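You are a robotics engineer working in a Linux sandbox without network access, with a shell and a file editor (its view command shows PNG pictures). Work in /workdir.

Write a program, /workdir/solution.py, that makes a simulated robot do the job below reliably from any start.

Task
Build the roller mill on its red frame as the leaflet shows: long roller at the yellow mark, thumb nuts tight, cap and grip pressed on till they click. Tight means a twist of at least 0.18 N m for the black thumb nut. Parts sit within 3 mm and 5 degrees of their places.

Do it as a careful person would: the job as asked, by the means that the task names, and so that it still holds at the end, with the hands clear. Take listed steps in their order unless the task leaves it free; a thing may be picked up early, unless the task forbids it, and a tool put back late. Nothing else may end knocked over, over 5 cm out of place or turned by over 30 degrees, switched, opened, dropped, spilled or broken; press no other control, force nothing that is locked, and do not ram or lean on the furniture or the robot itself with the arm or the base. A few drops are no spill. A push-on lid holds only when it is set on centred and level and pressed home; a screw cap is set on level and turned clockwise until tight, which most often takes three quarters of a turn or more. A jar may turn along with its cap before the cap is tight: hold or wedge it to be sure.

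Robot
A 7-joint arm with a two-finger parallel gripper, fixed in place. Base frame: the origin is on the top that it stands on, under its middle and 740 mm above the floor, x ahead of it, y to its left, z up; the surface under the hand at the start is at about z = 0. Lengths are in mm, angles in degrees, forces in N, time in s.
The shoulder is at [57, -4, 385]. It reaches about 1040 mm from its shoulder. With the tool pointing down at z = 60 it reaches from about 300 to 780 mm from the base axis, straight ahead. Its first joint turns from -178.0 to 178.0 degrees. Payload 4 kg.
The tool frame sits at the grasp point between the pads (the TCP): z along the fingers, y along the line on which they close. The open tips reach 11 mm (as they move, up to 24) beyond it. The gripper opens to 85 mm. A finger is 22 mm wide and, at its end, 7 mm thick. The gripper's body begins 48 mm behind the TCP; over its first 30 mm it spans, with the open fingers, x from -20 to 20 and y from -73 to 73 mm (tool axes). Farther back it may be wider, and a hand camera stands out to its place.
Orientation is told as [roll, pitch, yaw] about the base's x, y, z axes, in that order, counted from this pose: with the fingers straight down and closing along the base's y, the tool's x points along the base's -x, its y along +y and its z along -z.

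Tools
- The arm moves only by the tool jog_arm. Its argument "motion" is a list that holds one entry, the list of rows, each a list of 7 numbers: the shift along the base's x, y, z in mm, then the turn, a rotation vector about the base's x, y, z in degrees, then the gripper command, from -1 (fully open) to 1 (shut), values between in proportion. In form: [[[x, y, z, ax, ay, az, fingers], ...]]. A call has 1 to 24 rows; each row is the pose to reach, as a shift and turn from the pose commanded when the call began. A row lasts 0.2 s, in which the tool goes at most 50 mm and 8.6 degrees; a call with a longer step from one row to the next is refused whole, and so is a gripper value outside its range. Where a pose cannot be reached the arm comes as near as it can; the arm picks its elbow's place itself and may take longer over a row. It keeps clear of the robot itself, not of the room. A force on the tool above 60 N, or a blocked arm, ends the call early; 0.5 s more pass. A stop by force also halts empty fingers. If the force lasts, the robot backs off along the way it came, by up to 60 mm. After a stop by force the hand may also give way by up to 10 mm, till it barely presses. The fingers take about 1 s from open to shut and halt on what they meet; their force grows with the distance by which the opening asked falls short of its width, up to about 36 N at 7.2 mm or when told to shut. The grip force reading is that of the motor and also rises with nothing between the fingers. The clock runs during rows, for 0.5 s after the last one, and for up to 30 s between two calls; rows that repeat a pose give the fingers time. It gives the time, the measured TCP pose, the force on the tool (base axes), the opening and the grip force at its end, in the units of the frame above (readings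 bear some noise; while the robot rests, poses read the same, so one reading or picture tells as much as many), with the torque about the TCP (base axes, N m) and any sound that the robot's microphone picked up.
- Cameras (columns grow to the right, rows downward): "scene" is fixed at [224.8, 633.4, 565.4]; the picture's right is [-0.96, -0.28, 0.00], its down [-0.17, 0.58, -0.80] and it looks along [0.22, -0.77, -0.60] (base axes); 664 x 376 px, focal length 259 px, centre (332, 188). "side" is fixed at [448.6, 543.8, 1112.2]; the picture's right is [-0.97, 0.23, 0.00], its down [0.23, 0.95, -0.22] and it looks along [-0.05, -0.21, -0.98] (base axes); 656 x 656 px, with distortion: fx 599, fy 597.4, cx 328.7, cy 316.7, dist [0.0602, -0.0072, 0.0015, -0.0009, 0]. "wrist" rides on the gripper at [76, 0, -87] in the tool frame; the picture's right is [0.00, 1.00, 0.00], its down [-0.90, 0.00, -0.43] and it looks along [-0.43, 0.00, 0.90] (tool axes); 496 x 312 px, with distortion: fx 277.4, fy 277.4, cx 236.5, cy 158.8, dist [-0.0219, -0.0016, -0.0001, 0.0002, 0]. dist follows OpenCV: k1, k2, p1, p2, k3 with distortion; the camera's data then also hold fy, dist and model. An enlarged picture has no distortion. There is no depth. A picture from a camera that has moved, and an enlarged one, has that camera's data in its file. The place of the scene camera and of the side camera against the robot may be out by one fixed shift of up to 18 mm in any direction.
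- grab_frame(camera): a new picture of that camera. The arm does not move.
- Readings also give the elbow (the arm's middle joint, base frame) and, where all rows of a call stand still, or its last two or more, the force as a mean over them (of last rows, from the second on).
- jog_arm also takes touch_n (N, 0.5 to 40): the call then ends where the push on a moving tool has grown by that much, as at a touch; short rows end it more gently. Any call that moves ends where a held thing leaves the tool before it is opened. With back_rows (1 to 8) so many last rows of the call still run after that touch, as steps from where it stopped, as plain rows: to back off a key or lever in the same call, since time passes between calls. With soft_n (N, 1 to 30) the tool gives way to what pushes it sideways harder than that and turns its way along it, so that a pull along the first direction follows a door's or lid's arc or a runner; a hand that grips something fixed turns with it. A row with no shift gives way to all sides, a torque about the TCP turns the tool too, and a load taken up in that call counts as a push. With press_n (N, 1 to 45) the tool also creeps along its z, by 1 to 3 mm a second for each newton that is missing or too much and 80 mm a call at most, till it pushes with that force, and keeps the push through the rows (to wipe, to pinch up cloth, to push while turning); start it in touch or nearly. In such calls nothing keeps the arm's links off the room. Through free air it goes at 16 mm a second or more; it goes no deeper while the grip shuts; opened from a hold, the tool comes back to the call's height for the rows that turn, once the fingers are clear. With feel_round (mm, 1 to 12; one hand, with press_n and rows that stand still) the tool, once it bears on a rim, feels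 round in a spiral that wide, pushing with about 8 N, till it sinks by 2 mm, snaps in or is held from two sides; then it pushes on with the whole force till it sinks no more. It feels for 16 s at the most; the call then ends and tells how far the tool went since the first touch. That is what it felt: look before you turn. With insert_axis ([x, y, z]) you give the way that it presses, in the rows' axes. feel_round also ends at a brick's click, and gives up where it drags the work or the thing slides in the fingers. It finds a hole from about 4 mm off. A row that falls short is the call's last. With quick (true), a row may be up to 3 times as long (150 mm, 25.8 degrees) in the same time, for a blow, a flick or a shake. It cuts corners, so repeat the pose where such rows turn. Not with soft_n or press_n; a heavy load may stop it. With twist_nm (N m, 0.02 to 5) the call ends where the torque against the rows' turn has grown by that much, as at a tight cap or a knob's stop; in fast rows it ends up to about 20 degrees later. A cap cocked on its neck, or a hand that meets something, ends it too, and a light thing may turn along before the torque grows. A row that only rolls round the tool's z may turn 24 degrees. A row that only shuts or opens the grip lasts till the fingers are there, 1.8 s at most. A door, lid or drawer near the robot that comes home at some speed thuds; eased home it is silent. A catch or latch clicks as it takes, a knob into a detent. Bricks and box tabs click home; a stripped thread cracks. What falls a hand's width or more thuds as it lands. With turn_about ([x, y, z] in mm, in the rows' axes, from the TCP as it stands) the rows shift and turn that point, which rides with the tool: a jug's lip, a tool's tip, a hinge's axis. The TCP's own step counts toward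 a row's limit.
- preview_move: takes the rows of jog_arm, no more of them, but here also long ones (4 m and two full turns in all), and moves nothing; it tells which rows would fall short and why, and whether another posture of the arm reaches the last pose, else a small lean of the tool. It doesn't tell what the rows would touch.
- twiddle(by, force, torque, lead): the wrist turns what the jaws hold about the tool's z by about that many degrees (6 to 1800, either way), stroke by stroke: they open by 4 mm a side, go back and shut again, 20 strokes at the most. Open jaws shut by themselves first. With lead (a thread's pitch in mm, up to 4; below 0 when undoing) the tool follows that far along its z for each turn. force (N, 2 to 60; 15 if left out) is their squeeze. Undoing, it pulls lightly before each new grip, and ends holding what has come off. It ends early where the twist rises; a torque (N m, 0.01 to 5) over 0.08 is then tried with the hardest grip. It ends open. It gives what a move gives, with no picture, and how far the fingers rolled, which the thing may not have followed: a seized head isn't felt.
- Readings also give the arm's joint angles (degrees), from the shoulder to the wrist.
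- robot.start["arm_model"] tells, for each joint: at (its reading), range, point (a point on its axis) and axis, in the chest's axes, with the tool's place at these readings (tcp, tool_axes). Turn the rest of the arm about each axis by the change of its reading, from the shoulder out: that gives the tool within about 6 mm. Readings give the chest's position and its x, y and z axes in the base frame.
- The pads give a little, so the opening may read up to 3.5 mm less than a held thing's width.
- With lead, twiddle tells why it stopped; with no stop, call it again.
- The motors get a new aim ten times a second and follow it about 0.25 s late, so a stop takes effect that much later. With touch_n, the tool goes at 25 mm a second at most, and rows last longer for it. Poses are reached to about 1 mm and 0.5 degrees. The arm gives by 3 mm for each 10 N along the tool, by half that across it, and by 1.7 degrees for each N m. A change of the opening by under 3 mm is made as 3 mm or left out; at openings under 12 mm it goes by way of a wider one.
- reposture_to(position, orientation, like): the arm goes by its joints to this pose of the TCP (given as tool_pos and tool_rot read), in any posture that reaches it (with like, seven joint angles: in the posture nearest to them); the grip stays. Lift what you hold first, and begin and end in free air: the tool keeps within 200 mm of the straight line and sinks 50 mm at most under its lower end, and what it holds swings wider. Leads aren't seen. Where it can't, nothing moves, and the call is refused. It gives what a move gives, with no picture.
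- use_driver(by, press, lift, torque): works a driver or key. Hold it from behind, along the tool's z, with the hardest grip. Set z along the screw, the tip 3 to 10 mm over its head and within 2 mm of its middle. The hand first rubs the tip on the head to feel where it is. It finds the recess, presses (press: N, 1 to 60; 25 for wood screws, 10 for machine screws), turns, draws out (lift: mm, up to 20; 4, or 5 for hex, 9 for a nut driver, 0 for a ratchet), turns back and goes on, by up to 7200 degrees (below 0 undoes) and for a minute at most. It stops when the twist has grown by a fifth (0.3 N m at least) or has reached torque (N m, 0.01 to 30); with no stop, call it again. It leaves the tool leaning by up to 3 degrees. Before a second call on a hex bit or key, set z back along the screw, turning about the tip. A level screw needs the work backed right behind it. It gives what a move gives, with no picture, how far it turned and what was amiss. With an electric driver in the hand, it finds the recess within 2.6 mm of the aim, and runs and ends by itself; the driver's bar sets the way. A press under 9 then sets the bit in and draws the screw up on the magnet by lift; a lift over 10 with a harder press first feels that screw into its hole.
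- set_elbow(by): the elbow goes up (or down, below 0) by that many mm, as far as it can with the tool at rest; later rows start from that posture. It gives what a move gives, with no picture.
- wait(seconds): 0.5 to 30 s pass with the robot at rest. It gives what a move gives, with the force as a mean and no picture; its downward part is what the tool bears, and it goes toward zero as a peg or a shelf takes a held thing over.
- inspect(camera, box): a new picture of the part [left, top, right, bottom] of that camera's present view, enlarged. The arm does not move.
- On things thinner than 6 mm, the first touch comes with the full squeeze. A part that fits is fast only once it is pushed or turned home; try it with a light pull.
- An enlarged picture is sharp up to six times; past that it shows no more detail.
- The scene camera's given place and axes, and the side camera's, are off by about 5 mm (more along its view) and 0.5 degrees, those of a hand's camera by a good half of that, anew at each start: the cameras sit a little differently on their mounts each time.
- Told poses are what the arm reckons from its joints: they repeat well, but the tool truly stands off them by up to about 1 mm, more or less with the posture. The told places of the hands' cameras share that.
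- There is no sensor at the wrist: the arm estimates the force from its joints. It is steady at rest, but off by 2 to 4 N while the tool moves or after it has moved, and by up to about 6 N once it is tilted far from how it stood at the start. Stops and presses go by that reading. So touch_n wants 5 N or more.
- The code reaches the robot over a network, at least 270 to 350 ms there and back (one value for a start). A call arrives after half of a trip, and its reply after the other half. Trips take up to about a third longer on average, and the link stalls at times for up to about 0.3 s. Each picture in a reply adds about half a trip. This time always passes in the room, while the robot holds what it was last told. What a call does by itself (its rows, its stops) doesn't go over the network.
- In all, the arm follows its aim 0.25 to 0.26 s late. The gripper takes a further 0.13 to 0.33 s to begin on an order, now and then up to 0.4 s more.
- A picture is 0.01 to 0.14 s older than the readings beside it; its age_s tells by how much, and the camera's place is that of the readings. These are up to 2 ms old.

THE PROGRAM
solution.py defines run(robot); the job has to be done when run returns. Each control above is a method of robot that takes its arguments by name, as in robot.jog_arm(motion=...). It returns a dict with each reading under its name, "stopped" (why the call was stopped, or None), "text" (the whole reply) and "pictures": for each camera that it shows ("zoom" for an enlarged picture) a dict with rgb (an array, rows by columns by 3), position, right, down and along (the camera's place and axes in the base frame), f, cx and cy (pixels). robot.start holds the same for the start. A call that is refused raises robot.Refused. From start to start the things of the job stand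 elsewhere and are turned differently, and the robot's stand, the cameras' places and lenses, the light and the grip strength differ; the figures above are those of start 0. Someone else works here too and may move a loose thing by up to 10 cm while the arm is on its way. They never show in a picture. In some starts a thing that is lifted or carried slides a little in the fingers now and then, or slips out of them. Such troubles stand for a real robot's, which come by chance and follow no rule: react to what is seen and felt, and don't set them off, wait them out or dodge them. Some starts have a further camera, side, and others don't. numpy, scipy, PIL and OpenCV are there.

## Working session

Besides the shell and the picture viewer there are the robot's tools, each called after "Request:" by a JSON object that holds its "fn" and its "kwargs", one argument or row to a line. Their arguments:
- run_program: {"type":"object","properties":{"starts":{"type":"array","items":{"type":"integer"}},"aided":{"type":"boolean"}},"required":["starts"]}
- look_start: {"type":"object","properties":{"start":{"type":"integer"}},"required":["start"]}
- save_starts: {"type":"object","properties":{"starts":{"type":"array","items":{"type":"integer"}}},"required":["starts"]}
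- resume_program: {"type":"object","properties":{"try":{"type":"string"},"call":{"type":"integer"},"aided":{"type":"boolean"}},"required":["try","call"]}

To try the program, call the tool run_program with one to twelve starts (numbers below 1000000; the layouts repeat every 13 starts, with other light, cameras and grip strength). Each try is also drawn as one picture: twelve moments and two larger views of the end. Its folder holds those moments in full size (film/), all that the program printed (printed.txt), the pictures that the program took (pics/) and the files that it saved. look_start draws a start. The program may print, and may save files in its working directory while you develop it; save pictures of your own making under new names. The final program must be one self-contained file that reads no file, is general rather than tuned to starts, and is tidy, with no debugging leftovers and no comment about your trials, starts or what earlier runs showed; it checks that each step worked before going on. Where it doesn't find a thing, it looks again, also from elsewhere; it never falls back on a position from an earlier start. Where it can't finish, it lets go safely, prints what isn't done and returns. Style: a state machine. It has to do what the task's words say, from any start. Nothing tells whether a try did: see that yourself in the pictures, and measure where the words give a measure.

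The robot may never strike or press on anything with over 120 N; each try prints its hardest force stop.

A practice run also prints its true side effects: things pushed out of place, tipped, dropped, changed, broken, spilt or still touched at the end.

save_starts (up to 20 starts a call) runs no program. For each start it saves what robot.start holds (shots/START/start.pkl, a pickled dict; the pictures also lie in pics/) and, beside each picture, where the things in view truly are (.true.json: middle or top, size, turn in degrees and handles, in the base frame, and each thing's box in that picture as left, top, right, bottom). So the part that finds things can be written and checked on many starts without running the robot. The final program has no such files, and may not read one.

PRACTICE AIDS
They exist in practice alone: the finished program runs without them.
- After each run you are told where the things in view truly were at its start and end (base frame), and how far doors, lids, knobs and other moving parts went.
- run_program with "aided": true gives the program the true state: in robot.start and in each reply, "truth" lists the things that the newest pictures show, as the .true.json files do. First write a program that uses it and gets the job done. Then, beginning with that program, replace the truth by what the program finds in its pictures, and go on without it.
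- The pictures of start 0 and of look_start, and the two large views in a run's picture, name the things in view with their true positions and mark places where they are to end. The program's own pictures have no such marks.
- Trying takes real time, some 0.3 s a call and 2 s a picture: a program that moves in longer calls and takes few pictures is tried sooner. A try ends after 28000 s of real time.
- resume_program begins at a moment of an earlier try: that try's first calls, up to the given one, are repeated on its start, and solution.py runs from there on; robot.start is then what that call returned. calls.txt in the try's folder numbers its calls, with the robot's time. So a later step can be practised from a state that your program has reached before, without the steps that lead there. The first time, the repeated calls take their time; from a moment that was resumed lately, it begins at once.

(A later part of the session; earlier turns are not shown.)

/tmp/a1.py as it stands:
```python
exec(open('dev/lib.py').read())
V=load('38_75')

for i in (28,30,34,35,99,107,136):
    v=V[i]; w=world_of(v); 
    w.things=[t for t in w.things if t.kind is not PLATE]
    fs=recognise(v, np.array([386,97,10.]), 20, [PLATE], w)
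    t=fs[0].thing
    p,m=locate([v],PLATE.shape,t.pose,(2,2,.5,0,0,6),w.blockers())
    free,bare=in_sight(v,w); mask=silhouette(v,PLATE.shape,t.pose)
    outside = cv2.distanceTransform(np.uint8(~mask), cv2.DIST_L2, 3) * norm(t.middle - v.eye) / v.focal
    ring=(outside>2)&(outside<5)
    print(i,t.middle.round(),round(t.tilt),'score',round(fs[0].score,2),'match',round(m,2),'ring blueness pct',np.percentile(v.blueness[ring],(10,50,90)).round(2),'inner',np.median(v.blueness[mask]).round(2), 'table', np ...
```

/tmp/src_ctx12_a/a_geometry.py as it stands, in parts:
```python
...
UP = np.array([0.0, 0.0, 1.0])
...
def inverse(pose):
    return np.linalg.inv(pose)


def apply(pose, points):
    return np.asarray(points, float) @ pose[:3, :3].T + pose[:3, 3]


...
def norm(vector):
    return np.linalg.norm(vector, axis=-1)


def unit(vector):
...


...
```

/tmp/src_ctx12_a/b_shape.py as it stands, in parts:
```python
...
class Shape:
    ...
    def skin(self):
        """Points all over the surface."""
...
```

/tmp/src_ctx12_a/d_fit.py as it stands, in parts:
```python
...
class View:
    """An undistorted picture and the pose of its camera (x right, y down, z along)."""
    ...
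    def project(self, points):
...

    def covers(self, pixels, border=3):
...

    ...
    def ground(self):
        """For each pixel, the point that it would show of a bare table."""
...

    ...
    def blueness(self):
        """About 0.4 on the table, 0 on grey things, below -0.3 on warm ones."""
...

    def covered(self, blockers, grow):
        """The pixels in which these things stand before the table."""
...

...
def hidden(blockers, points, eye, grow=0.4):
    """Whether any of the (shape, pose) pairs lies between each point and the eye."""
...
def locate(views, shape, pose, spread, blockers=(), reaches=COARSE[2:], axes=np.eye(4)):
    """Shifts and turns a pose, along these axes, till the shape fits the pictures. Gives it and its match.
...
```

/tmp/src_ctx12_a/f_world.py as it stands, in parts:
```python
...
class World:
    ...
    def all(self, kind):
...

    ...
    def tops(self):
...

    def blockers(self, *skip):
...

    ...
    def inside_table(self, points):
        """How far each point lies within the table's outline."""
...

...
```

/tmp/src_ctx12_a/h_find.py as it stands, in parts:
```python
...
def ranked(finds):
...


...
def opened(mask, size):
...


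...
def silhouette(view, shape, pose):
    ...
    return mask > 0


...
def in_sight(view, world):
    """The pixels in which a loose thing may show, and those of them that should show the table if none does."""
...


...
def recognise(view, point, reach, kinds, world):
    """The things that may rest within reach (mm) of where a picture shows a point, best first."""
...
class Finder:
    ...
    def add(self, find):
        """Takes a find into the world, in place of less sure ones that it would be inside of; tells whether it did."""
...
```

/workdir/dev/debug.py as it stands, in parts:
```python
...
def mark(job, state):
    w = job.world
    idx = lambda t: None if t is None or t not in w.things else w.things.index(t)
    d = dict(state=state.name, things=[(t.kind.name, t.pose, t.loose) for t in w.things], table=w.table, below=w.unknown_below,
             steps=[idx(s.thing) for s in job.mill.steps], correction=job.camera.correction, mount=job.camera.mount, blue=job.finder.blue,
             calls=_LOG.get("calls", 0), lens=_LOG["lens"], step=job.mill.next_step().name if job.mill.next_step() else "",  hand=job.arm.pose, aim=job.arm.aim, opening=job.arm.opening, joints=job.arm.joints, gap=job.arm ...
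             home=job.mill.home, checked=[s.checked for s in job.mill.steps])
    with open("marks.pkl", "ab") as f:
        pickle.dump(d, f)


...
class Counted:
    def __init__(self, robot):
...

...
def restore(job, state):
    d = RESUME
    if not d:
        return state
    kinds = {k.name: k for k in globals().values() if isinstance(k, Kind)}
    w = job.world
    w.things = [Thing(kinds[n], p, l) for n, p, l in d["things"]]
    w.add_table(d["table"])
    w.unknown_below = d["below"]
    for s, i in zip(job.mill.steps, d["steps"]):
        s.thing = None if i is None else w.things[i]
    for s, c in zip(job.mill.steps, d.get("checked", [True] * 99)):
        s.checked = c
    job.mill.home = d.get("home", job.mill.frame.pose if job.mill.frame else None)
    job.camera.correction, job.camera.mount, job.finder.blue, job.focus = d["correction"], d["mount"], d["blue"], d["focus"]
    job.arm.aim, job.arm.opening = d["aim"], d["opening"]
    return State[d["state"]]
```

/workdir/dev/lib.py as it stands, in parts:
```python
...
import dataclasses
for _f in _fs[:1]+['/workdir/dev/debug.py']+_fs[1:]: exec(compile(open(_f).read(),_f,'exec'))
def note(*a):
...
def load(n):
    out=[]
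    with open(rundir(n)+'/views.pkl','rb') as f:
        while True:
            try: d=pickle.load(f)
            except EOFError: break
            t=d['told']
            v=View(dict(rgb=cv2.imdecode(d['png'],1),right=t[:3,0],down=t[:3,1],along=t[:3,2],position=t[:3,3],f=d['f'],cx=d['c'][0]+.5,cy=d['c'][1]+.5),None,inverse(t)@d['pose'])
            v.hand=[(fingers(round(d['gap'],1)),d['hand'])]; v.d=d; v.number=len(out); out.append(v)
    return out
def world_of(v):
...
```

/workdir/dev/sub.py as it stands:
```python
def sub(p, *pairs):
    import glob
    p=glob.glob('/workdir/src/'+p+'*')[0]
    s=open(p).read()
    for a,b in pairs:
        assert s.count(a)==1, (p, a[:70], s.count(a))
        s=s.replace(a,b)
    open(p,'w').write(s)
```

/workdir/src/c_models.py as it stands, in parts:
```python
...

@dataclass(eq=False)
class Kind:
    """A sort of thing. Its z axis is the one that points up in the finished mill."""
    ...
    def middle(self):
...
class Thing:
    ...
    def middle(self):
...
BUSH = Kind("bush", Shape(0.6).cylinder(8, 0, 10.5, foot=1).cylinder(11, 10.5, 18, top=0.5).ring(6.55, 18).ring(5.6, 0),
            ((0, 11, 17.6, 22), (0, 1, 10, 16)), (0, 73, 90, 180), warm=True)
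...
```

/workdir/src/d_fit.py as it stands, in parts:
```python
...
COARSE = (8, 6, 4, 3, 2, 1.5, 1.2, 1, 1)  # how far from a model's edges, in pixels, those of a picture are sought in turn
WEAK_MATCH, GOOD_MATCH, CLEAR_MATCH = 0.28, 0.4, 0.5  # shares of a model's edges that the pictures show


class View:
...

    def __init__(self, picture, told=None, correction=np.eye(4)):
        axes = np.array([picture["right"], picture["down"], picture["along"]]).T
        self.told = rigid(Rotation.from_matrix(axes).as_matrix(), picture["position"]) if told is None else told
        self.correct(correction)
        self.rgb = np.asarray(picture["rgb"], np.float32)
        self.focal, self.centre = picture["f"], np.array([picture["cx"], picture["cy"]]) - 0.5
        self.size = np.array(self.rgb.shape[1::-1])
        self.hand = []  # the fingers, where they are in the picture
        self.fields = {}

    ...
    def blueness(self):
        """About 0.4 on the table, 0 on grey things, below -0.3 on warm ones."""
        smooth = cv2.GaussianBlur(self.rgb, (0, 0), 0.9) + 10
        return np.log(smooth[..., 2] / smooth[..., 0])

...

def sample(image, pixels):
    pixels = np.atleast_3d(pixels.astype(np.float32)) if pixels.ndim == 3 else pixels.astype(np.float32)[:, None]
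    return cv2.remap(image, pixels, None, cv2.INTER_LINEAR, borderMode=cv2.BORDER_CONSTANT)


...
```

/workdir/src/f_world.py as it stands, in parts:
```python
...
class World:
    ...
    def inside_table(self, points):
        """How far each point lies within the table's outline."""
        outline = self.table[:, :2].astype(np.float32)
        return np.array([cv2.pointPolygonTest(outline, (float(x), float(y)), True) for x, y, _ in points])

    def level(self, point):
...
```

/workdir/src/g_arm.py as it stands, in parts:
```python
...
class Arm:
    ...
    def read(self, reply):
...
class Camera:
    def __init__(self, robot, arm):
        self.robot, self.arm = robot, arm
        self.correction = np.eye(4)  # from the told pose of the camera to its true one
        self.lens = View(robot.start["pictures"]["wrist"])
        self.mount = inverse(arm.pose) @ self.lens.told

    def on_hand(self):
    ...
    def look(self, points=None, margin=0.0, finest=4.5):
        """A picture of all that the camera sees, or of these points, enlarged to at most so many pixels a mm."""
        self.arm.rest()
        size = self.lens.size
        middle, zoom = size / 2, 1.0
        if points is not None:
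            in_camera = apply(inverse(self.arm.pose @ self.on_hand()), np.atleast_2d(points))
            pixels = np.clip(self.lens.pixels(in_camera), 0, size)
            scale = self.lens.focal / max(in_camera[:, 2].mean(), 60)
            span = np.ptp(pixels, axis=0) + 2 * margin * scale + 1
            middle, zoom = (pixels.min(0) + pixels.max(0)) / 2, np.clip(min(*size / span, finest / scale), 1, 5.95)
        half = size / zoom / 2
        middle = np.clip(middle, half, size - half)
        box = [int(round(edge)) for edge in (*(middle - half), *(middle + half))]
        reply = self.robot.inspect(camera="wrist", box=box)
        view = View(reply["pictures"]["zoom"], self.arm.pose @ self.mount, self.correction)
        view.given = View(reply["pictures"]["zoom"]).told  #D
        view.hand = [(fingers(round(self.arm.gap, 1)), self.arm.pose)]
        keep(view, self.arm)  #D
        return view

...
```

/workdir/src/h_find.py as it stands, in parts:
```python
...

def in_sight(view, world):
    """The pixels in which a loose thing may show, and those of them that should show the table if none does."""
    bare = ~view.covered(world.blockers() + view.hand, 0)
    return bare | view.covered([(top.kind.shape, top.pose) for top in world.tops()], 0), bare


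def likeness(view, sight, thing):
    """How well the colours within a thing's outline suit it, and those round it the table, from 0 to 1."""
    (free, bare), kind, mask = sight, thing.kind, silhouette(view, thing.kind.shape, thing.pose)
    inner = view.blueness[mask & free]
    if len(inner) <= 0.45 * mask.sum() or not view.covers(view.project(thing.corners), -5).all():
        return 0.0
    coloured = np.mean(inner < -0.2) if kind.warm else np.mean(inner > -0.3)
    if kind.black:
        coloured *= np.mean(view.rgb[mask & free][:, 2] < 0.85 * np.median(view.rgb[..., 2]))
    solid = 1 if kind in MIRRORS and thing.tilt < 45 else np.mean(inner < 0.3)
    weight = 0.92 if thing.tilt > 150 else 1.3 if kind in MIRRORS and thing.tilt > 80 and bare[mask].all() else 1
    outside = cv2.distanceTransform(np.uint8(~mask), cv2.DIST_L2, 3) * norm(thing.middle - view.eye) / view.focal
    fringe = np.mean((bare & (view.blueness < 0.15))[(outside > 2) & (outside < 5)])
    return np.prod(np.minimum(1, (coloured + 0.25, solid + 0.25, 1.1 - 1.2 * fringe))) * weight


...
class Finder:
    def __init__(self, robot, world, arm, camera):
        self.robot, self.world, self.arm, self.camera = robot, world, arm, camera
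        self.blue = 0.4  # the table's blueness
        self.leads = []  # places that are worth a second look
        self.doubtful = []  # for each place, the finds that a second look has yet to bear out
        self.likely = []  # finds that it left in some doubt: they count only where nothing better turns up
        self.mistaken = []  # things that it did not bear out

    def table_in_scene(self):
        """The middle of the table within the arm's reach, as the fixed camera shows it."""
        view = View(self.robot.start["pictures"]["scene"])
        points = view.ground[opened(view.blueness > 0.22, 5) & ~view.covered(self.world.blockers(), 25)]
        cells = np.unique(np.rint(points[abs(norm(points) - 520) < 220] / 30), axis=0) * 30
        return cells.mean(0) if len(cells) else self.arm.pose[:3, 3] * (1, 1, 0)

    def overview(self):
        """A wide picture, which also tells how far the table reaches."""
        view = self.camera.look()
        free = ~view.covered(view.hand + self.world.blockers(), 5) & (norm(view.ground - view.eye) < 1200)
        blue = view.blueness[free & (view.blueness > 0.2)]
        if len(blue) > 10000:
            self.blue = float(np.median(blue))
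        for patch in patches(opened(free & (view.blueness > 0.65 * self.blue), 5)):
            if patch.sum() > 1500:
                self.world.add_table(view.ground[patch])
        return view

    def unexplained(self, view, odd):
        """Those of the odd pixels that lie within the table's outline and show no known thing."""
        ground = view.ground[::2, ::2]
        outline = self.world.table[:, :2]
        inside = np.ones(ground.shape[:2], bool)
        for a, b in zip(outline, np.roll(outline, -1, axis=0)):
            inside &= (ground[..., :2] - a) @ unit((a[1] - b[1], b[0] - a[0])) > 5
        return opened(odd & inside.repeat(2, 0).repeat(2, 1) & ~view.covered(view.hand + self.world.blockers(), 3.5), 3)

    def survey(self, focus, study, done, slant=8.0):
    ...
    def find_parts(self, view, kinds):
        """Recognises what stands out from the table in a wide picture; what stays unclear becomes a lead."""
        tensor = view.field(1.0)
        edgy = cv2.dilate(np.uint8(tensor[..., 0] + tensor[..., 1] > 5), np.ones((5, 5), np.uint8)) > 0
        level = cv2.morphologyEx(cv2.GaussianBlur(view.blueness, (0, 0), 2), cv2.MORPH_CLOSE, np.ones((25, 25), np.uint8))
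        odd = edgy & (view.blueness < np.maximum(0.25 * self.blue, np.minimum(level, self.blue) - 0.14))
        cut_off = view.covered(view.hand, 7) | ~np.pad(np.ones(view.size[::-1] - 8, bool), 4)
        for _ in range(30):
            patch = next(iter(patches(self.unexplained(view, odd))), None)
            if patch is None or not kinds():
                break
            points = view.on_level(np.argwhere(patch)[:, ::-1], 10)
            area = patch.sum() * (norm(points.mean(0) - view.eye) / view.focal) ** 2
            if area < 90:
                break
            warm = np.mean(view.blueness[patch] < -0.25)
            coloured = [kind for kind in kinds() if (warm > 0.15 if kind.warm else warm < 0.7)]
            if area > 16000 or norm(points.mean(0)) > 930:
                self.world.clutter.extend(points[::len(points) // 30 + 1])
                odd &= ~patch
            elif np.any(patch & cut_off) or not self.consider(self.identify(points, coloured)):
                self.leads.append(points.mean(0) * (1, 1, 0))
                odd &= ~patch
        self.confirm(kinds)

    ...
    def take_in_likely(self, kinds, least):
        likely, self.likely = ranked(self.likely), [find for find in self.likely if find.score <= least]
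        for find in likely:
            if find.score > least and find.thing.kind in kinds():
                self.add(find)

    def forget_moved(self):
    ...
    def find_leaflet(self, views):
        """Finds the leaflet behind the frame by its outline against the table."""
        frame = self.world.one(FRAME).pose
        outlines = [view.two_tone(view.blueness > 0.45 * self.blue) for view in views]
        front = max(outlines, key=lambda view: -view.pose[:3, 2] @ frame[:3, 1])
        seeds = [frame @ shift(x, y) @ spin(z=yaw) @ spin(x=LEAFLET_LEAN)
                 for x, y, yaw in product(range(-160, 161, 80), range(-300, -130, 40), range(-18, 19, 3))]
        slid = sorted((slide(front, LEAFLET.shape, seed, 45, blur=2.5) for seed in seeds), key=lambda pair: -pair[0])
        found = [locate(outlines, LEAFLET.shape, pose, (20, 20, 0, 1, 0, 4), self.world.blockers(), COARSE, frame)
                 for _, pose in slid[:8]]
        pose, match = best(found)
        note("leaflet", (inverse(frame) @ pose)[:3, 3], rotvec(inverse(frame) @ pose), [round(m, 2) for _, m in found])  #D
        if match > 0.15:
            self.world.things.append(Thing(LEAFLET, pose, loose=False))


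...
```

View /workdir/view/a.png

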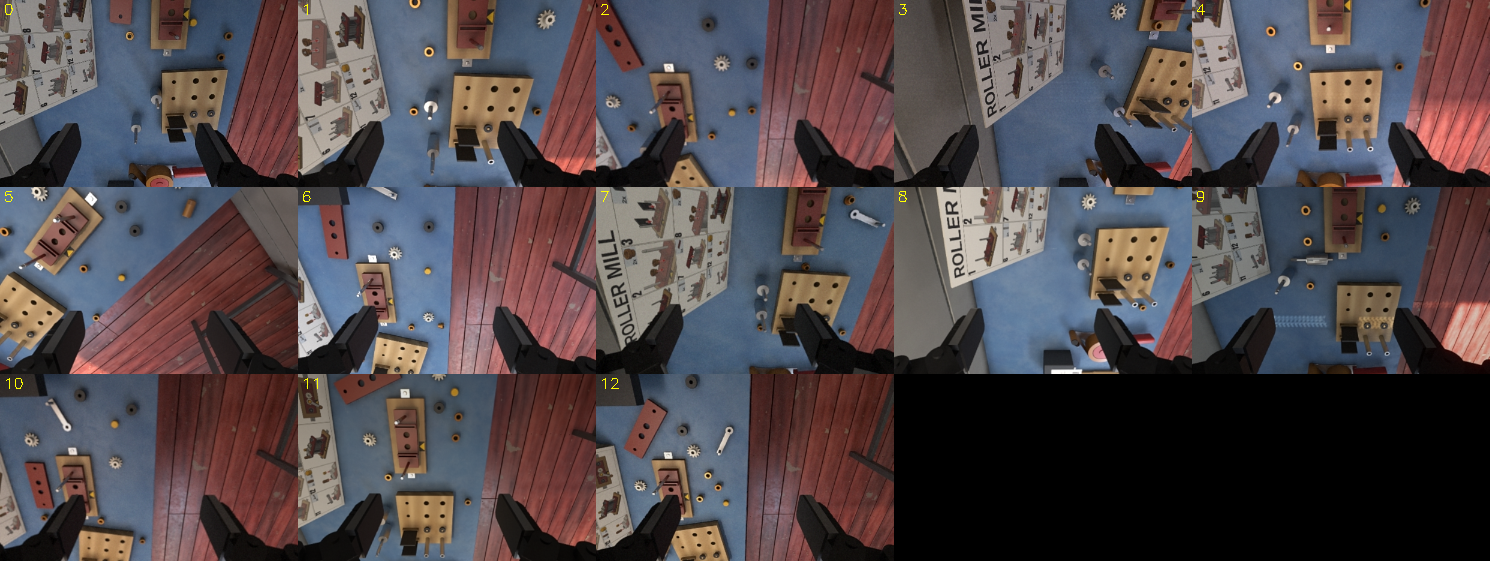

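```bash
cd /workdir && export OMP_NUM_THREADS=1 && grep -n "blue" dev/debug.py && cat > /tmp/e3.py <<'EOF'
exec(open('dev/sub.py').read())
sub('d_', ('''# shares of a model's edges that the pictures show
''','''# shares of a model's edges that the pictures show
TABLE_BLUE = 0.4
'''),
('''    def __init__(self, picture, told=None, correction=np.eye(4)):''','''    def __init__(self, picture, told=None, correction=np.eye(4), cast=0.0):'''),
('''np.asarray(picture["rgb"], np.float32)
''','''np.asarray(picture["rgb"], np.float32) * np.exp(np.float32([cast, 0, -cast]) / 2)
'''),
('''"""About 0.4 on the table, 0''','''"""About TABLE_BLUE on the table, 0'''),
('''def sample(image, pixels):''','''def colour_cast(picture):
    """How much too blue a camera's pictures are, judging by the table, which is the bluest wide area near it."""
    view = View(picture)
    near = view.blueness[norm(view.ground - view.eye) < 900]
    return float(np.clip(1.1 * (np.median(near[near > np.percentile(near, 92) - 0.15]) - TABLE_BLUE), -0.3, 0.3))


def sample(image, pixels):'''))
sub('g_', ('''        self.mount = inverse(arm.pose) @ self.lens.told
''','''        self.cast = colour_cast(robot.start["pictures"]["wrist"])
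        self.mount = inverse(arm.pose) @ self.lens.told
'''),
('self.arm.pose @ self.mount, self.correction)','self.arm.pose @ self.mount, self.correction, self.cast)'))
sub('h_', ('''        self.blue = 0.4  # the table's blueness
''',''),
('''        view = View(self.robot.start["pictures"]["scene"])
        points = view.ground[opened(view.blueness > 0.22, 5)''','''        picture = self.robot.start["pictures"]["scene"]
        view = View(picture, cast=colour_cast(picture))
        points = view.ground[opened(view.blueness > 0.55 * TABLE_BLUE, 5)'''),
('''        blue = view.blueness[free & (view.blueness > 0.2)]
        if len(blue) > 10000:
            self.blue = float(np.median(blue))
''',''),
('0.65 * self.blue','0.65 * TABLE_BLUE'),
('np.maximum(0.25 * self.blue, np.minimum(level, self.blue) - 0.14)','np.maximum(0.25 * TABLE_BLUE, np.minimum(level, TABLE_BLUE) - 0.14)'),
('0.45 * self.blue','0.45 * TABLE_BLUE'))
s=open('dev/debug.py').read()
s=s.replace('job.finder.blue, job.focus = d["correction"], d["mount"], d["blue"], d["focus"]','job.camera.cast, job.focus = d["correction"], d["mount"], d["cast"] if "cast" in d else 1.1 * (d["blue"] - 0.415), d["focus"]')
s=s.replace('blue=job.finder.blue','cast=job.camera.cast')
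open('dev/debug.py','w').write(s)
s=open('dev/lib.py').read()
s=s.replace("""            v=View(dict(rgb=cv2.imdecode(d['png'],1),right=t[:3,0],down=t[:3,1],along=t[:3,2],position=t[:3,3],f=d['f'],cx=d['c'][0]+.5,cy=d['c'][1]+.5),None,inverse(t)@d['pose'])
""","""            pic=dict(rgb=cv2.imdecode(d['png'],1),right=t[:3,0],down=t[:3,1],along=t[:3,2],position=t[:3,3],f=d['f'],cx=d['c'][0]+.5,cy=d['c'][1]+.5)
            if not out: cast=colour_cast(pic) if int(str(n).split('_')[0])<39 and not os.environ.get('NOCAST') else 0
            v=View(pic,None,inverse(t)@d['pose'],cast)
""")
open('dev/lib.py','w').write(s)
EOF
python /tmp/e3.py; grep -n "blue\|cast" dev/debug.py; grep -n "def keep" -A12 dev/debug.py; python /tmp/a1.py
```

```text
31:             steps=[idx(s.thing) for s in job.mill.steps], correction=job.camera.correction, mount=job.camera.mount, blue=job.finder.blue,
70:    job.camera.correction, job.camera.mount, job.finder.blue, job.focus = d["correction"], d["mount"], d["blue"], d["focus"]
31:             steps=[idx(s.thing) for s in job.mill.steps], correction=job.camera.correction, mount=job.camera.mount, cast=job.camera.cast,
70:    job.camera.correction, job.camera.mount, job.camera.cast, job.focus = d["correction"], d["mount"], d["cast"] if "cast" in d else 1.1 * (d["blue"] - 0.415), d["focus"]
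17:def keep(view, arm):
18-    view.number = len(_LOG["views"])
19-    _LOG["views"].append(1)
20-    ok, png = cv2.imencode(".png", view.rgb.astype(np.uint8))
21-    state = [(t.kind.name, t.pose, t.loose) for t in arm.world.things]
22-    with open("views.pkl", "ab") as f:
23-        pickle.dump(dict(png=png, given=view.given, told=view.told, pose=view.pose, f=view.focal, c=view.centre, gap=arm.gap, hand=arm.pose, state=state,
24-                         joints=arm.joints, table=arm.world.table, below=arm.world.unknown_below, load=arm.load.kind.name if arm.load else None, hold=arm.hold), f)
25-
26-
27-def mark(job, state):
28-    w = job.world
29-    idx = lambda t: None if t is None or t not in w.things else w.things.index(t)
28 [386.  97.   6.] 0 score 0.8 match 0.8 ring blueness pct [0.23 0.29 0.34] inner -0.59 table [0.32 0.39]
30 [386.  97.   6.] 0 score 0.8 match 0.81 ring blueness pct [0.23 0.29 0.35] inner -0.59 table [0.35 0.41]
34 [387.  97.   6.] 0 score 0.79 match 0.79 ring blueness pct [0.18 0.22 0.28] inner -0.45 table [0.29 0.33]
35 [387.  97.   6.] 0 score 0.79 match 0.79 ring blueness pct [0.18 0.22 0.28] inner -0.45 table [0.29 0.33]
99 [387.  96.   6.] 0 score 0.84 match 0.84 ring blueness pct [0.2  0.29 0.36] inner -0.62 table [0.34 0.44]
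107 [387.  97.   6.] 0 score 0.81 match 0.81 ring blueness pct [0.23 0.29 0.37] inner -0.64 table [0.35 0.42]
136 [386.  97.   6.] 0 score 0.76 match 0.76 ring blueness pct [0.29 0.33 0.39] inner -0.75 table [0.36 0.42]
```

```bash
cd /workdir && export OMP_NUM_THREADS=1 && sed -i 's/cv2.imencode(".png", view.rgb.astype(np.uint8))/cv2.imencode(".png", np.clip(view.rgb + 0.5, 0, 255).astype(np.uint8))/' dev/debug.py && grep -n "STATE\|TROUBLE\|found\|second look" runs/038_start66/log.txt | awk -F: '$1>600' | cut -c1-150 | grep -A70 -m1 TROUBLE | head -90
```

```text
944:[1457] TROUBLE the part slipped out of the fingers 
945:[1457] STATE RECOVER upper bush on the short roller
948:[1458] STATE FIND_PARTS upper bush on the short roller
957:[1477]   second look 258 259 bush [620.05 456.44   8.95] tilt 180.0 score 0.4 from 0.39
1034:[1626]   second look 281 294 bush [605.02 363.61  38.06] tilt 73.0 score 0.23 from 0.38
1038:[1636]   second look 293 295 bush [750.84 362.14  18.01] tilt 80.88 score 0.32 from 0.37
1042:[1645]   second look 285 296 bush [665.5  365.74  39.01] tilt 90.0 score 0.23 from 0.34
1046:[1659]   second look 287 297 bush [681.22 206.25  44.37] tilt 86.46 score 0.25 from 0.34
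1062:[1709]   second look 302 306 bush [403.07 189.66  71.65] tilt 81.69 score 0.28 from 0.64
1066:[1723]   second look 304 307 bush [477.05 177.97  26.99] tilt 75.16 score 0.22 from 0.63
1070:[1738]   second look 300 308 bush [399.53 190.36  75.41] tilt 81.69 score 0.24 from 0.56
1074:[1749]   second look 305 309 bush [454.24 262.06  24.67] tilt 90.0 score 0.23 from 0.47
1087:[1788]   second look 312 316 bush [415.37 258.21   8.98] tilt 91.35 score 0.43 from 0.52
1091:[1800]   second look 314 317 bush [289.82 227.74  24.69] tilt 90.0 score 0.39 from 0.33
1095:[1813]   second look 315 318 bush [319.81 179.95  24.71] tilt 90.0 score 0.43 from 0.29
1099:[1825]   second look 310 319 bush [466.05 259.82  19.9 ] tilt 87.97 score 0.28 from 0.28
1100:[1825] found bush [319.81 179.95  24.71] 90.0 0.43 
1101:[1825] STATE PLAN upper bush on the short roller
1103:[1851] STATE TAKE upper bush on the short roller
1112:[1864] TROUBLE the bush is no longer there 
1113:[1864] STATE RECOVER upper bush on the short roller
1115:[1865] STATE FIND_PARTS upper bush on the short roller
1189:[1972]   second look 343 345 bush [286.05 197.51  23.64] tilt 73.0 score 0.51 from 0.79
1190:[1972] found bush [286.05 197.51  23.64] 73.0 0.51 
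1191:[1972] STATE PLAN upper bush on the short roller
1193:[1977] STATE TAKE upper bush on the short roller
1200:[1985] TROUBLE the bush is no longer there 
1201:[1985] STATE RECOVER upper bush on the short roller
1203:[1986] STATE FIND_PARTS upper bush on the short roller
1285:[2091]   second look 372 373 bush [304.91 178.28   7.92] tilt 81.77 score 0.5 from 0.56
1289:[2099]   second look 371 374 bush [292.98 258.17  24.21] tilt 73.0 score 0.25 from 0.45
1293:[2107]   second look 369 375 bush [399.46 277.76  68.7 ] tilt 91.28 score 0.28 from 0.22
1308:[2137]   second look 376 384 bush [374.38 222.6  109.35] tilt 17.57 score 0.31 from 0.31
1331:[2179]   second look 388 401 bush [556.12 366.08  38.08] tilt 73.0 score 0.26 from 0.45
1335:[2185]   second look 387 402 bush [567.   285.92  19.11] tilt 29.95 score 0.31 from 0.42
1339:[2191]   second look 385 403 bush [542.56 233.07  18.64] tilt 105.88 score 0.4 from 0.33
1343:[2202]   second look 394 404 bush [685.86 232.97  51.  ] tilt 90.0 score 0.33 from 0.33
1455:[2319]   second look 434 437 bush [376.52 181.95  25.03] tilt 83.1 score 0.33 from 0.55
1459:[2328]   second look 433 438 bush [367.22 198.71 110.6 ] tilt 73.82 score 0.53 from 0.55
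1463:[2335]   second look 435 439 bush [303.43 182.23  23.83] tilt 73.0 score 0.34 from 0.45
1467:[2343]   second look 432 440 bush [488.71 179.28  10.32] tilt 81.65 score 0.46 from 0.21
1482:[2378]   second look 445 449 bush [406.84 221.05 112.72] tilt 13.5 score 0.6 from 0.58
1486:[2385]   second look 443 450 bush [407.09 217.56 109.17] tilt 16.17 score 0.8 from 0.55
1509:[2437]   second look 460 467 bush [673.5  221.55  50.04] tilt 73.0 score 0.35 from 0.43
1513:[2444]   second look 466 468 bush [750.44 361.51   9.98] tilt 95.4 score 0.28 from 0.26
1517:[2450]   second look 459 469 bush [745.47 210.94  38.06] tilt 73.0 score 0.23 from 0.22
1521:[2457]   second look 464 470 bush [732.62 208.72  30.9 ] tilt 68.58 score 0.29 from 0.22
1522:[2457] found bush [673.5  221.55  50.04] 73.0 0.35 
1523:[2457] STATE PLAN upper bush on the short roller
1525:[2458] STATE TAKE upper bush on the short roller
1531:[2464] TROUBLE the bush is no longer there 
1532:[2464] STATE RECOVER upper bush on the short roller
1533:[2464] STATE FIND_PARTS upper bush on the short roller
1619:[2607]   second look 503 506 bush [746.51 206.11  39.02] tilt 90.0 score 0.26 from 0.41
1623:[2614]   second look 502 507 bush [746.54 206.43  39.02] tilt 90.0 score 0.25 from 0.4
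1627:[2627]   second look 494 508 bush [682.82 206.48  26.82] tilt 61.37 score 0.34 from 0.38
1695:[2713]   second look 532 533 bush [619.76 456.71   8.92] tilt 180.0 score 0.31 from 0.28
1781:[2848]   second look 551 567 bush [549.09 196.04  17.93] tilt 89.35 score 0.37 from 0.28
1785:[2855]   second look 555 568 bush [642.28 189.24  39.01] tilt 90.0 score 0.13 from 0.26
1789:[2862]   second look 559 569 bush [687.34 205.59  52.91] tilt 97.8 score 0.24 from 0.23
1793:[2869]   second look 558 570 bush [622.04 366.29  39.  ] tilt 90.0 score 0.22 from 0.23
1808:[2901]   second look 577 579 bush [492.41 225.27  24.74] tilt 90.0 score 0.21 from 0.36
1812:[2908]   second look 574 580 bush [388.5  234.19 161.26] tilt 18.15 score 0.23 from 0.31
1816:[2914]   second look 573 581 bush [404.32 250.13 126.76] tilt 90.0 score 0.17 from 0.2
1829:[2943]   second look 583 588 bush [461.97 215.28 125.78] tilt 73.0 score 0.2 from 0.35
1830:[2943] found bush [619.76 456.71   8.92] 180.0 0.31 
1831:[2943] STATE PLAN upper bush on the short roller
1833:[2964] STATE TAKE upper bush on the short roller
1847:[2987] STATE PUT_DOWN upper bush on the short roller
1861:[3017] STATE FIND_PARTS upper bush on the short roller
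1873:[3029]   second look 593 594 bush [592.22 107.4   10.99] tilt 90.0 score 0.64 from 0.61
```

```bash
cd /workdir && export OMP_NUM_THREADS=1 && python dev/ov2.py 38_66 "[258,259,532,533,315,318,343,345,433,438,443,450]" 4 0.75 raw; cat > /tmp/a4.py <<'EOF'
exec(open('dev/lib.py').read())
V=load('38_66')
for i in (258,259,532,533):
    v=V[i]; w=world_of(v); 
    fs=recognise(v, np.array([620,456.6,10.]), 10, [BUSH], w)
    for f in fs[:3]:
        t=f.thing
        p,m=locate([v],t.kind.shape,t.pose,(2,2,.5,0,0,6),w.blockers())
        free,bare=in_sight(v,w); mask=silhouette(v,t.kind.shape,t.pose)
        outside = cv2.distanceTransform(np.uint8(~mask), cv2.DIST_L2, 3) * norm(t.middle - v.eye) / v.focal
        ring=(outside>2)&(outside<5)
        print(i,t.middle.round(),round(t.tilt),'score',round(f.score,2),'match',round(m,2),'ring',np.percentile(v.blueness[ring],(10,50,90)).round(2),'inner',np.percentile(v.blueness[mask],(10,50,90)).round(2), w.inside_table([t.middle]))
EOF
python /tmp/a4.py
```

```text
258 [620. 456.   9.] 180 score 0.39 match 0.73 ring [-0.57  0.34  0.4 ] inner [-1.19 -1.01  0.03] [5.42]
258 [622. 456.   9.] 0 score 0.32 match 0.54 ring [-0.56  0.34  0.4 ] inner [-1.19 -1.    0.06] [5.56]
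258 [621. 457.  11.] 90 score 0.13 match 0.22 ring [-0.57  0.34  0.4 ] inner [-1.19 -1.    0.12] [5.33]
259 [620. 457.   9.] 180 score 0.41 match 0.79 ring [-0.5   0.34  0.4 ] inner [-1.14 -0.97 -0.14] [5.2]
259 [620. 456.   9.] 0 score 0.35 match 0.62 ring [-0.5   0.34  0.4 ] inner [-1.14 -0.96 -0.11] [6.04]
259 [620. 456.  10.] 73 score 0.16 match 0.26 ring [-0.5   0.35  0.41] inner [-1.13 -0.93  0.26] [5.57]
532 [620. 457.   9.] 180 score 0.41 match 0.73 ring [-0.45  0.36  0.43] inner [-1.35 -1.   -0.42] [5.16]
532 [619. 457.  10.] 73 score 0.28 match 0.47 ring [-0.45  0.36  0.43] inner [-1.34 -0.99 -0.4 ] [5.18]
532 [619. 457.  10.] 73 score 0.27 match 0.47 ring [-0.45  0.36  0.43] inner [-1.34 -0.99 -0.41] [5.13]
533 [620. 457.   9.] 180 score 0.31 match 0.73 ring [-0.65 -0.57  0.46] inner [-1.26 -0.82 -0.34] [5.32]
533 [620. 456.  10.] 73 score 0.17 match 0.37 ring [-0.65 -0.57  0.46] inner [-1.26 -0.81 -0.28] [5.94]
533 [621. 450.   9.] 0 score 0.17 match 0.34 ring [-0.64  0.27  0.47] inner [-1.26 -0.79  0.12] [11.78]
```

View /workdir/view/a.png

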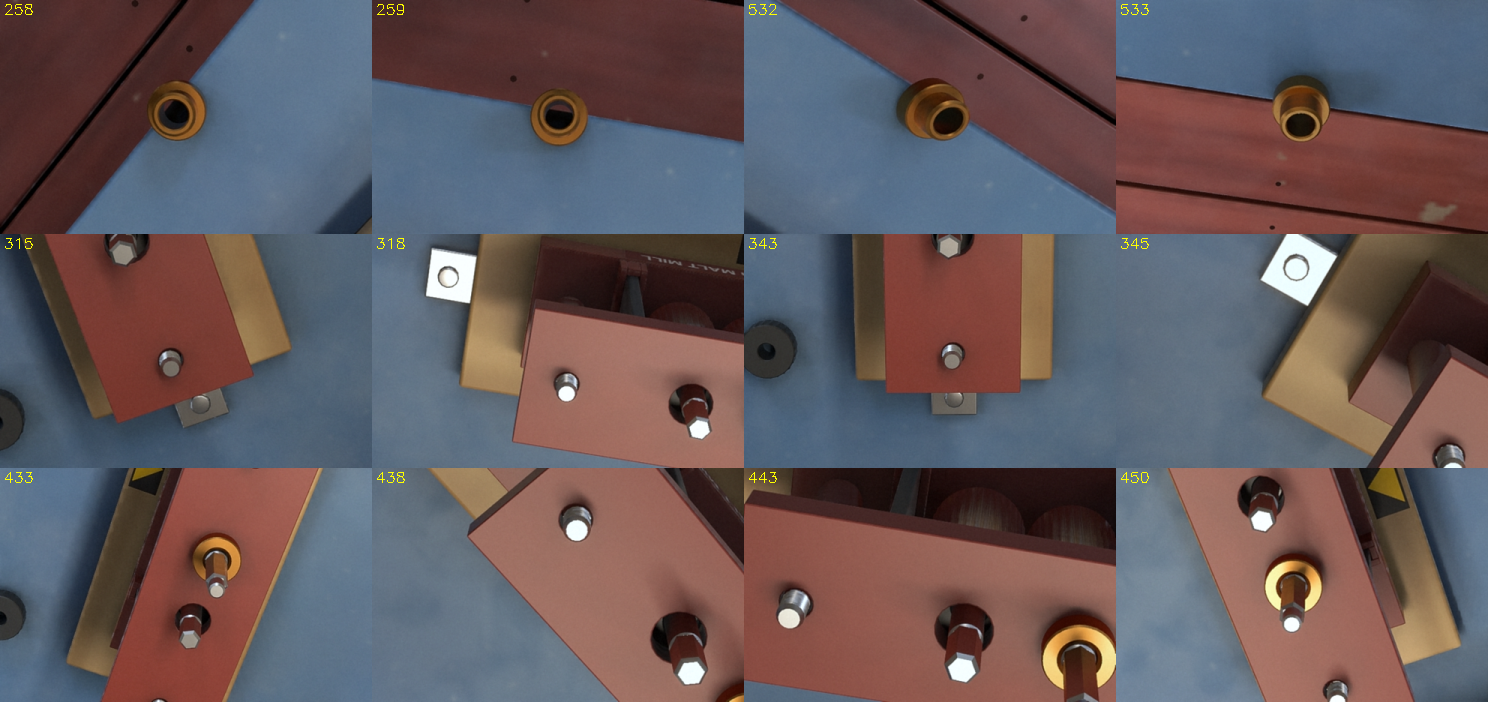

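```bash
cd /workdir && export OMP_NUM_THREADS=1 && grep -n "inside_table\|likeness\|in_sight" src/*.py | cut -c1-170; cat dev/z5.py; cat > /tmp/e4.py <<'EOF'
exec(open('dev/sub.py').read())
sub('f_', ('''        outline = self.table[:, :2].astype(np.float32)
        return np.array([cv2.pointPolygonTest(outline, (float(x), float(y)), True) for x, y, _ in points])
''','''        inward = unit(np.cross(UP, np.roll(self.table, -1, axis=0) - self.table))
        return (np.asarray(points) @ inward.T - np.sum(self.table * inward, axis=1)).min(-1)
'''))
sub('h_', ('''def in_sight(view, world):
    """The pixels in which a loose thing may show, and those of them that should show the table if none does."""
    bare = ~view.covered(world.blockers() + view.hand, 0)
    return bare | view.covered([(top.kind.shape, top.pose) for top in world.tops()], 0), bare
''','''def over_table(view, world):
    """The pixels that look onto the table or what stands on it."""
    return (world.inside_table(view.ground[::2, ::2]) > 5).repeat(2, 0).repeat(2, 1)


def in_sight(view, world):
    """What may hide a loose thing, the pixels in which one may show, and those that should show the table if none does."""
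    screens = world.blockers() + view.hand
    bare = ~view.covered(screens, 0)
    return screens, bare | view.covered([(top.kind.shape, top.pose) for top in world.tops()], 0), bare & over_table(view, world)
'''),
('''    (free, bare), kind, mask = sight, thing.kind, silhouette(view, thing.kind.shape, thing.pose)
    inner = view.blueness[mask & free]
    if len(inner) <= 0.45 * mask.sum() or not view.covers(view.project(thing.corners), -5).all():
''','''    (screens, free, bare), kind, mask = sight, thing.kind, silhouette(view, thing.kind.shape, thing.pose)
    inner = view.blueness[mask & free]
    shown = 1 - hidden(screens, apply(thing.pose, kind.shape.skin[::3]) + 1.5 * UP, view.eye).mean()
    if len(inner) <= 0.45 * mask.sum() or shown < 0.45 or not view.covers(view.project(thing.corners), -5).all():
'''),
('''(coloured + 0.25, solid + 0.25, 1.1 - 1.2 * fringe)''','''(coloured + 0.25, solid + 0.25, shown + 0.25, 1.1 - 1.2 * fringe)'''),
('''        ground = view.ground[::2, ::2]
        outline = self.world.table[:, :2]
        inside = np.ones(ground.shape[:2], bool)
        for a, b in zip(outline, np.roll(outline, -1, axis=0)):
            inside &= (ground[..., :2] - a) @ unit((a[1] - b[1], b[0] - a[0])) > 5
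        return opened(odd & inside.repeat(2, 0).repeat(2, 1) & ~view.covered(view.hand + self.world.blockers(), 3.5), 3)
''','''        return opened(odd & over_table(view, self.world) & ~view.covered(view.hand + self.world.blockers(), 3.5), 3)
'''),
('''        likely, self.likely = ranked(self.likely), [find for find in self.likely if find.score <= least]
        for find in likely:
            if find.score > least and find.thing.kind in kinds():
                self.add(find)
''','''        for find in ranked(self.likely):
            if find.score > least and find.thing.kind in kinds():
                self.likely.remove(find)
                self.add(find)
'''),
('''@dataclass
class Find:''','''@dataclass(eq=False)
class Find:'''))
EOF
python /tmp/e4.py; grep -n "def unit" -A4 src/a_*; sed -i 's/free,bare=in_sight/_,free,bare=in_sight/' /tmp/a4.py; python /tmp/a4.py
```

```text
src/f_world.py:43:    def inside_table(self, points):
src/f_world.py:70:        return level in under and not self.holds_something(thing.middle) and self.inside_table([thing.middle])[0] > 3
src/h_find.py:46:def in_sight(view, world):
src/h_find.py:52:def likeness(view, sight, thing):
src/h_find.py:70:    blockers, sight, pixel, finds = world.blockers(), in_sight(view, world), view.project(point)[0], []
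src/h_find.py:83:            finds.append(Find(thing, match * likeness(view, sight, thing), view))
src/h_find.py:89:    blockers, sight = world.blockers(), in_sight(second, world)
src/h_find.py:94:        return Find(thing, (match * likeness(second, sight, thing) + bonus) * (thing.corners[:, 2].min() > -3), second)
src/h_find.py:153:            todo = grid[self.world.inside_table(grid) > 10]
src/i_plan.py:230:        spots = spots[world.inside_table(spots) > 70]
src/i_plan.py:299:        ways = [way for way, inside in zip(ways, world.inside_table(thing.middle + ways)) if inside > min(60, norm(way))
# all kinds tried on the identify views of the first survey; truth = where the parts were later taken
exec(open('dev/lib.py').read())
import re
ALL=list(dict.fromkeys(s.kind for s in leaflet_steps()))
for n in sys.argv[1].split(','):
    V=load(n); L=open(rundir(n)+'/log.txt').read().split('STATE PLAN')[0]
    for m in re.finditer(r'identify (\d+) \[(.*?)\] (.*)',L):
        i=int(m[1]); at=np.array(m[2].split(),float); out=[]
        same=[j for j in (i-1,i,i+1) if j<len(V) and norm(V[j].eye-V[i].eye)<0.01 and V[j].focal>300 and norm(V[j].project(at)[0]-V[j].size/2)<60]
        for j in same:
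            v=V[j]; w=world_of(v); small=v.focal==max(V[k].focal for k in same) and (len(same)>1 or v.focal>900)
            out+=recognise(v,at,22,[k for k in ALL if (k.size.max()<50)==small and k not in (WASHER,TUBE,PANEL)],w)
        seen={}
        for f in ranked(out): seen.setdefault((f.thing.kind.name[:6],round(f.thing.tilt)),(round(float(f.score),2),round(float(getattr(f.thing,'fringe',-1)),2)))
        print(n,i,at[:2].round(),[(*k,*s) for k,s in list(seen.items())[:3] if s[0]>0.25],flush=True)
63:def unit(vector):
64-    return np.asarray(vector, float) / np.maximum(norm(vector), 1e-9)[..., None]
65-
66-
67-def wrap(angle, period=360.0):
258 [620. 456.   9.] 180 score 0.67 match 0.73 ring [-0.57  0.34  0.4 ] inner [-1.19 -1.01  0.03] [5.42]
258 [622. 456.   9.] 0 score 0.54 match 0.54 ring [-0.56  0.34  0.4 ] inner [-1.19 -1.    0.06] [5.56]
258 [621. 457.  11.] 90 score 0.22 match 0.22 ring [-0.57  0.34  0.4 ] inner [-1.19 -1.    0.12] [5.33]
259 [620. 457.   9.] 180 score 0.72 match 0.79 ring [-0.5   0.34  0.4 ] inner [-1.14 -0.97 -0.14] [5.2]
259 [620. 456.   9.] 0 score 0.62 match 0.62 ring [-0.5   0.34  0.4 ] inner [-1.14 -0.96 -0.11] [6.04]
259 [620. 456.  10.] 73 score 0.26 match 0.26 ring [-0.5   0.35  0.41] inner [-1.13 -0.93  0.26] [5.57]
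532 [620. 457.   9.] 180 score 0.68 match 0.73 ring [-0.45  0.36  0.43] inner [-1.35 -1.   -0.42] [5.16]
532 [619. 457.  10.] 73 score 0.47 match 0.47 ring [-0.45  0.36  0.43] inner [-1.34 -0.99 -0.4 ] [5.18]
532 [619. 457.  10.] 73 score 0.45 match 0.47 ring [-0.45  0.36  0.43] inner [-1.34 -0.99 -0.41] [5.13]
533 [620. 457.   9.] 180 score 0.67 match 0.73 ring [-0.65 -0.57  0.46] inner [-1.26 -0.82 -0.34] [5.32]
533 [620. 456.  10.] 73 score 0.36 match 0.37 ring [-0.65 -0.57  0.46] inner [-1.26 -0.81 -0.28] [5.94]
533 [620. 456.  10.] 73 score 0.35 match 0.36 ring [-0.65 -0.57  0.46] inner [-1.26 -0.81 -0.29] [5.92]
```

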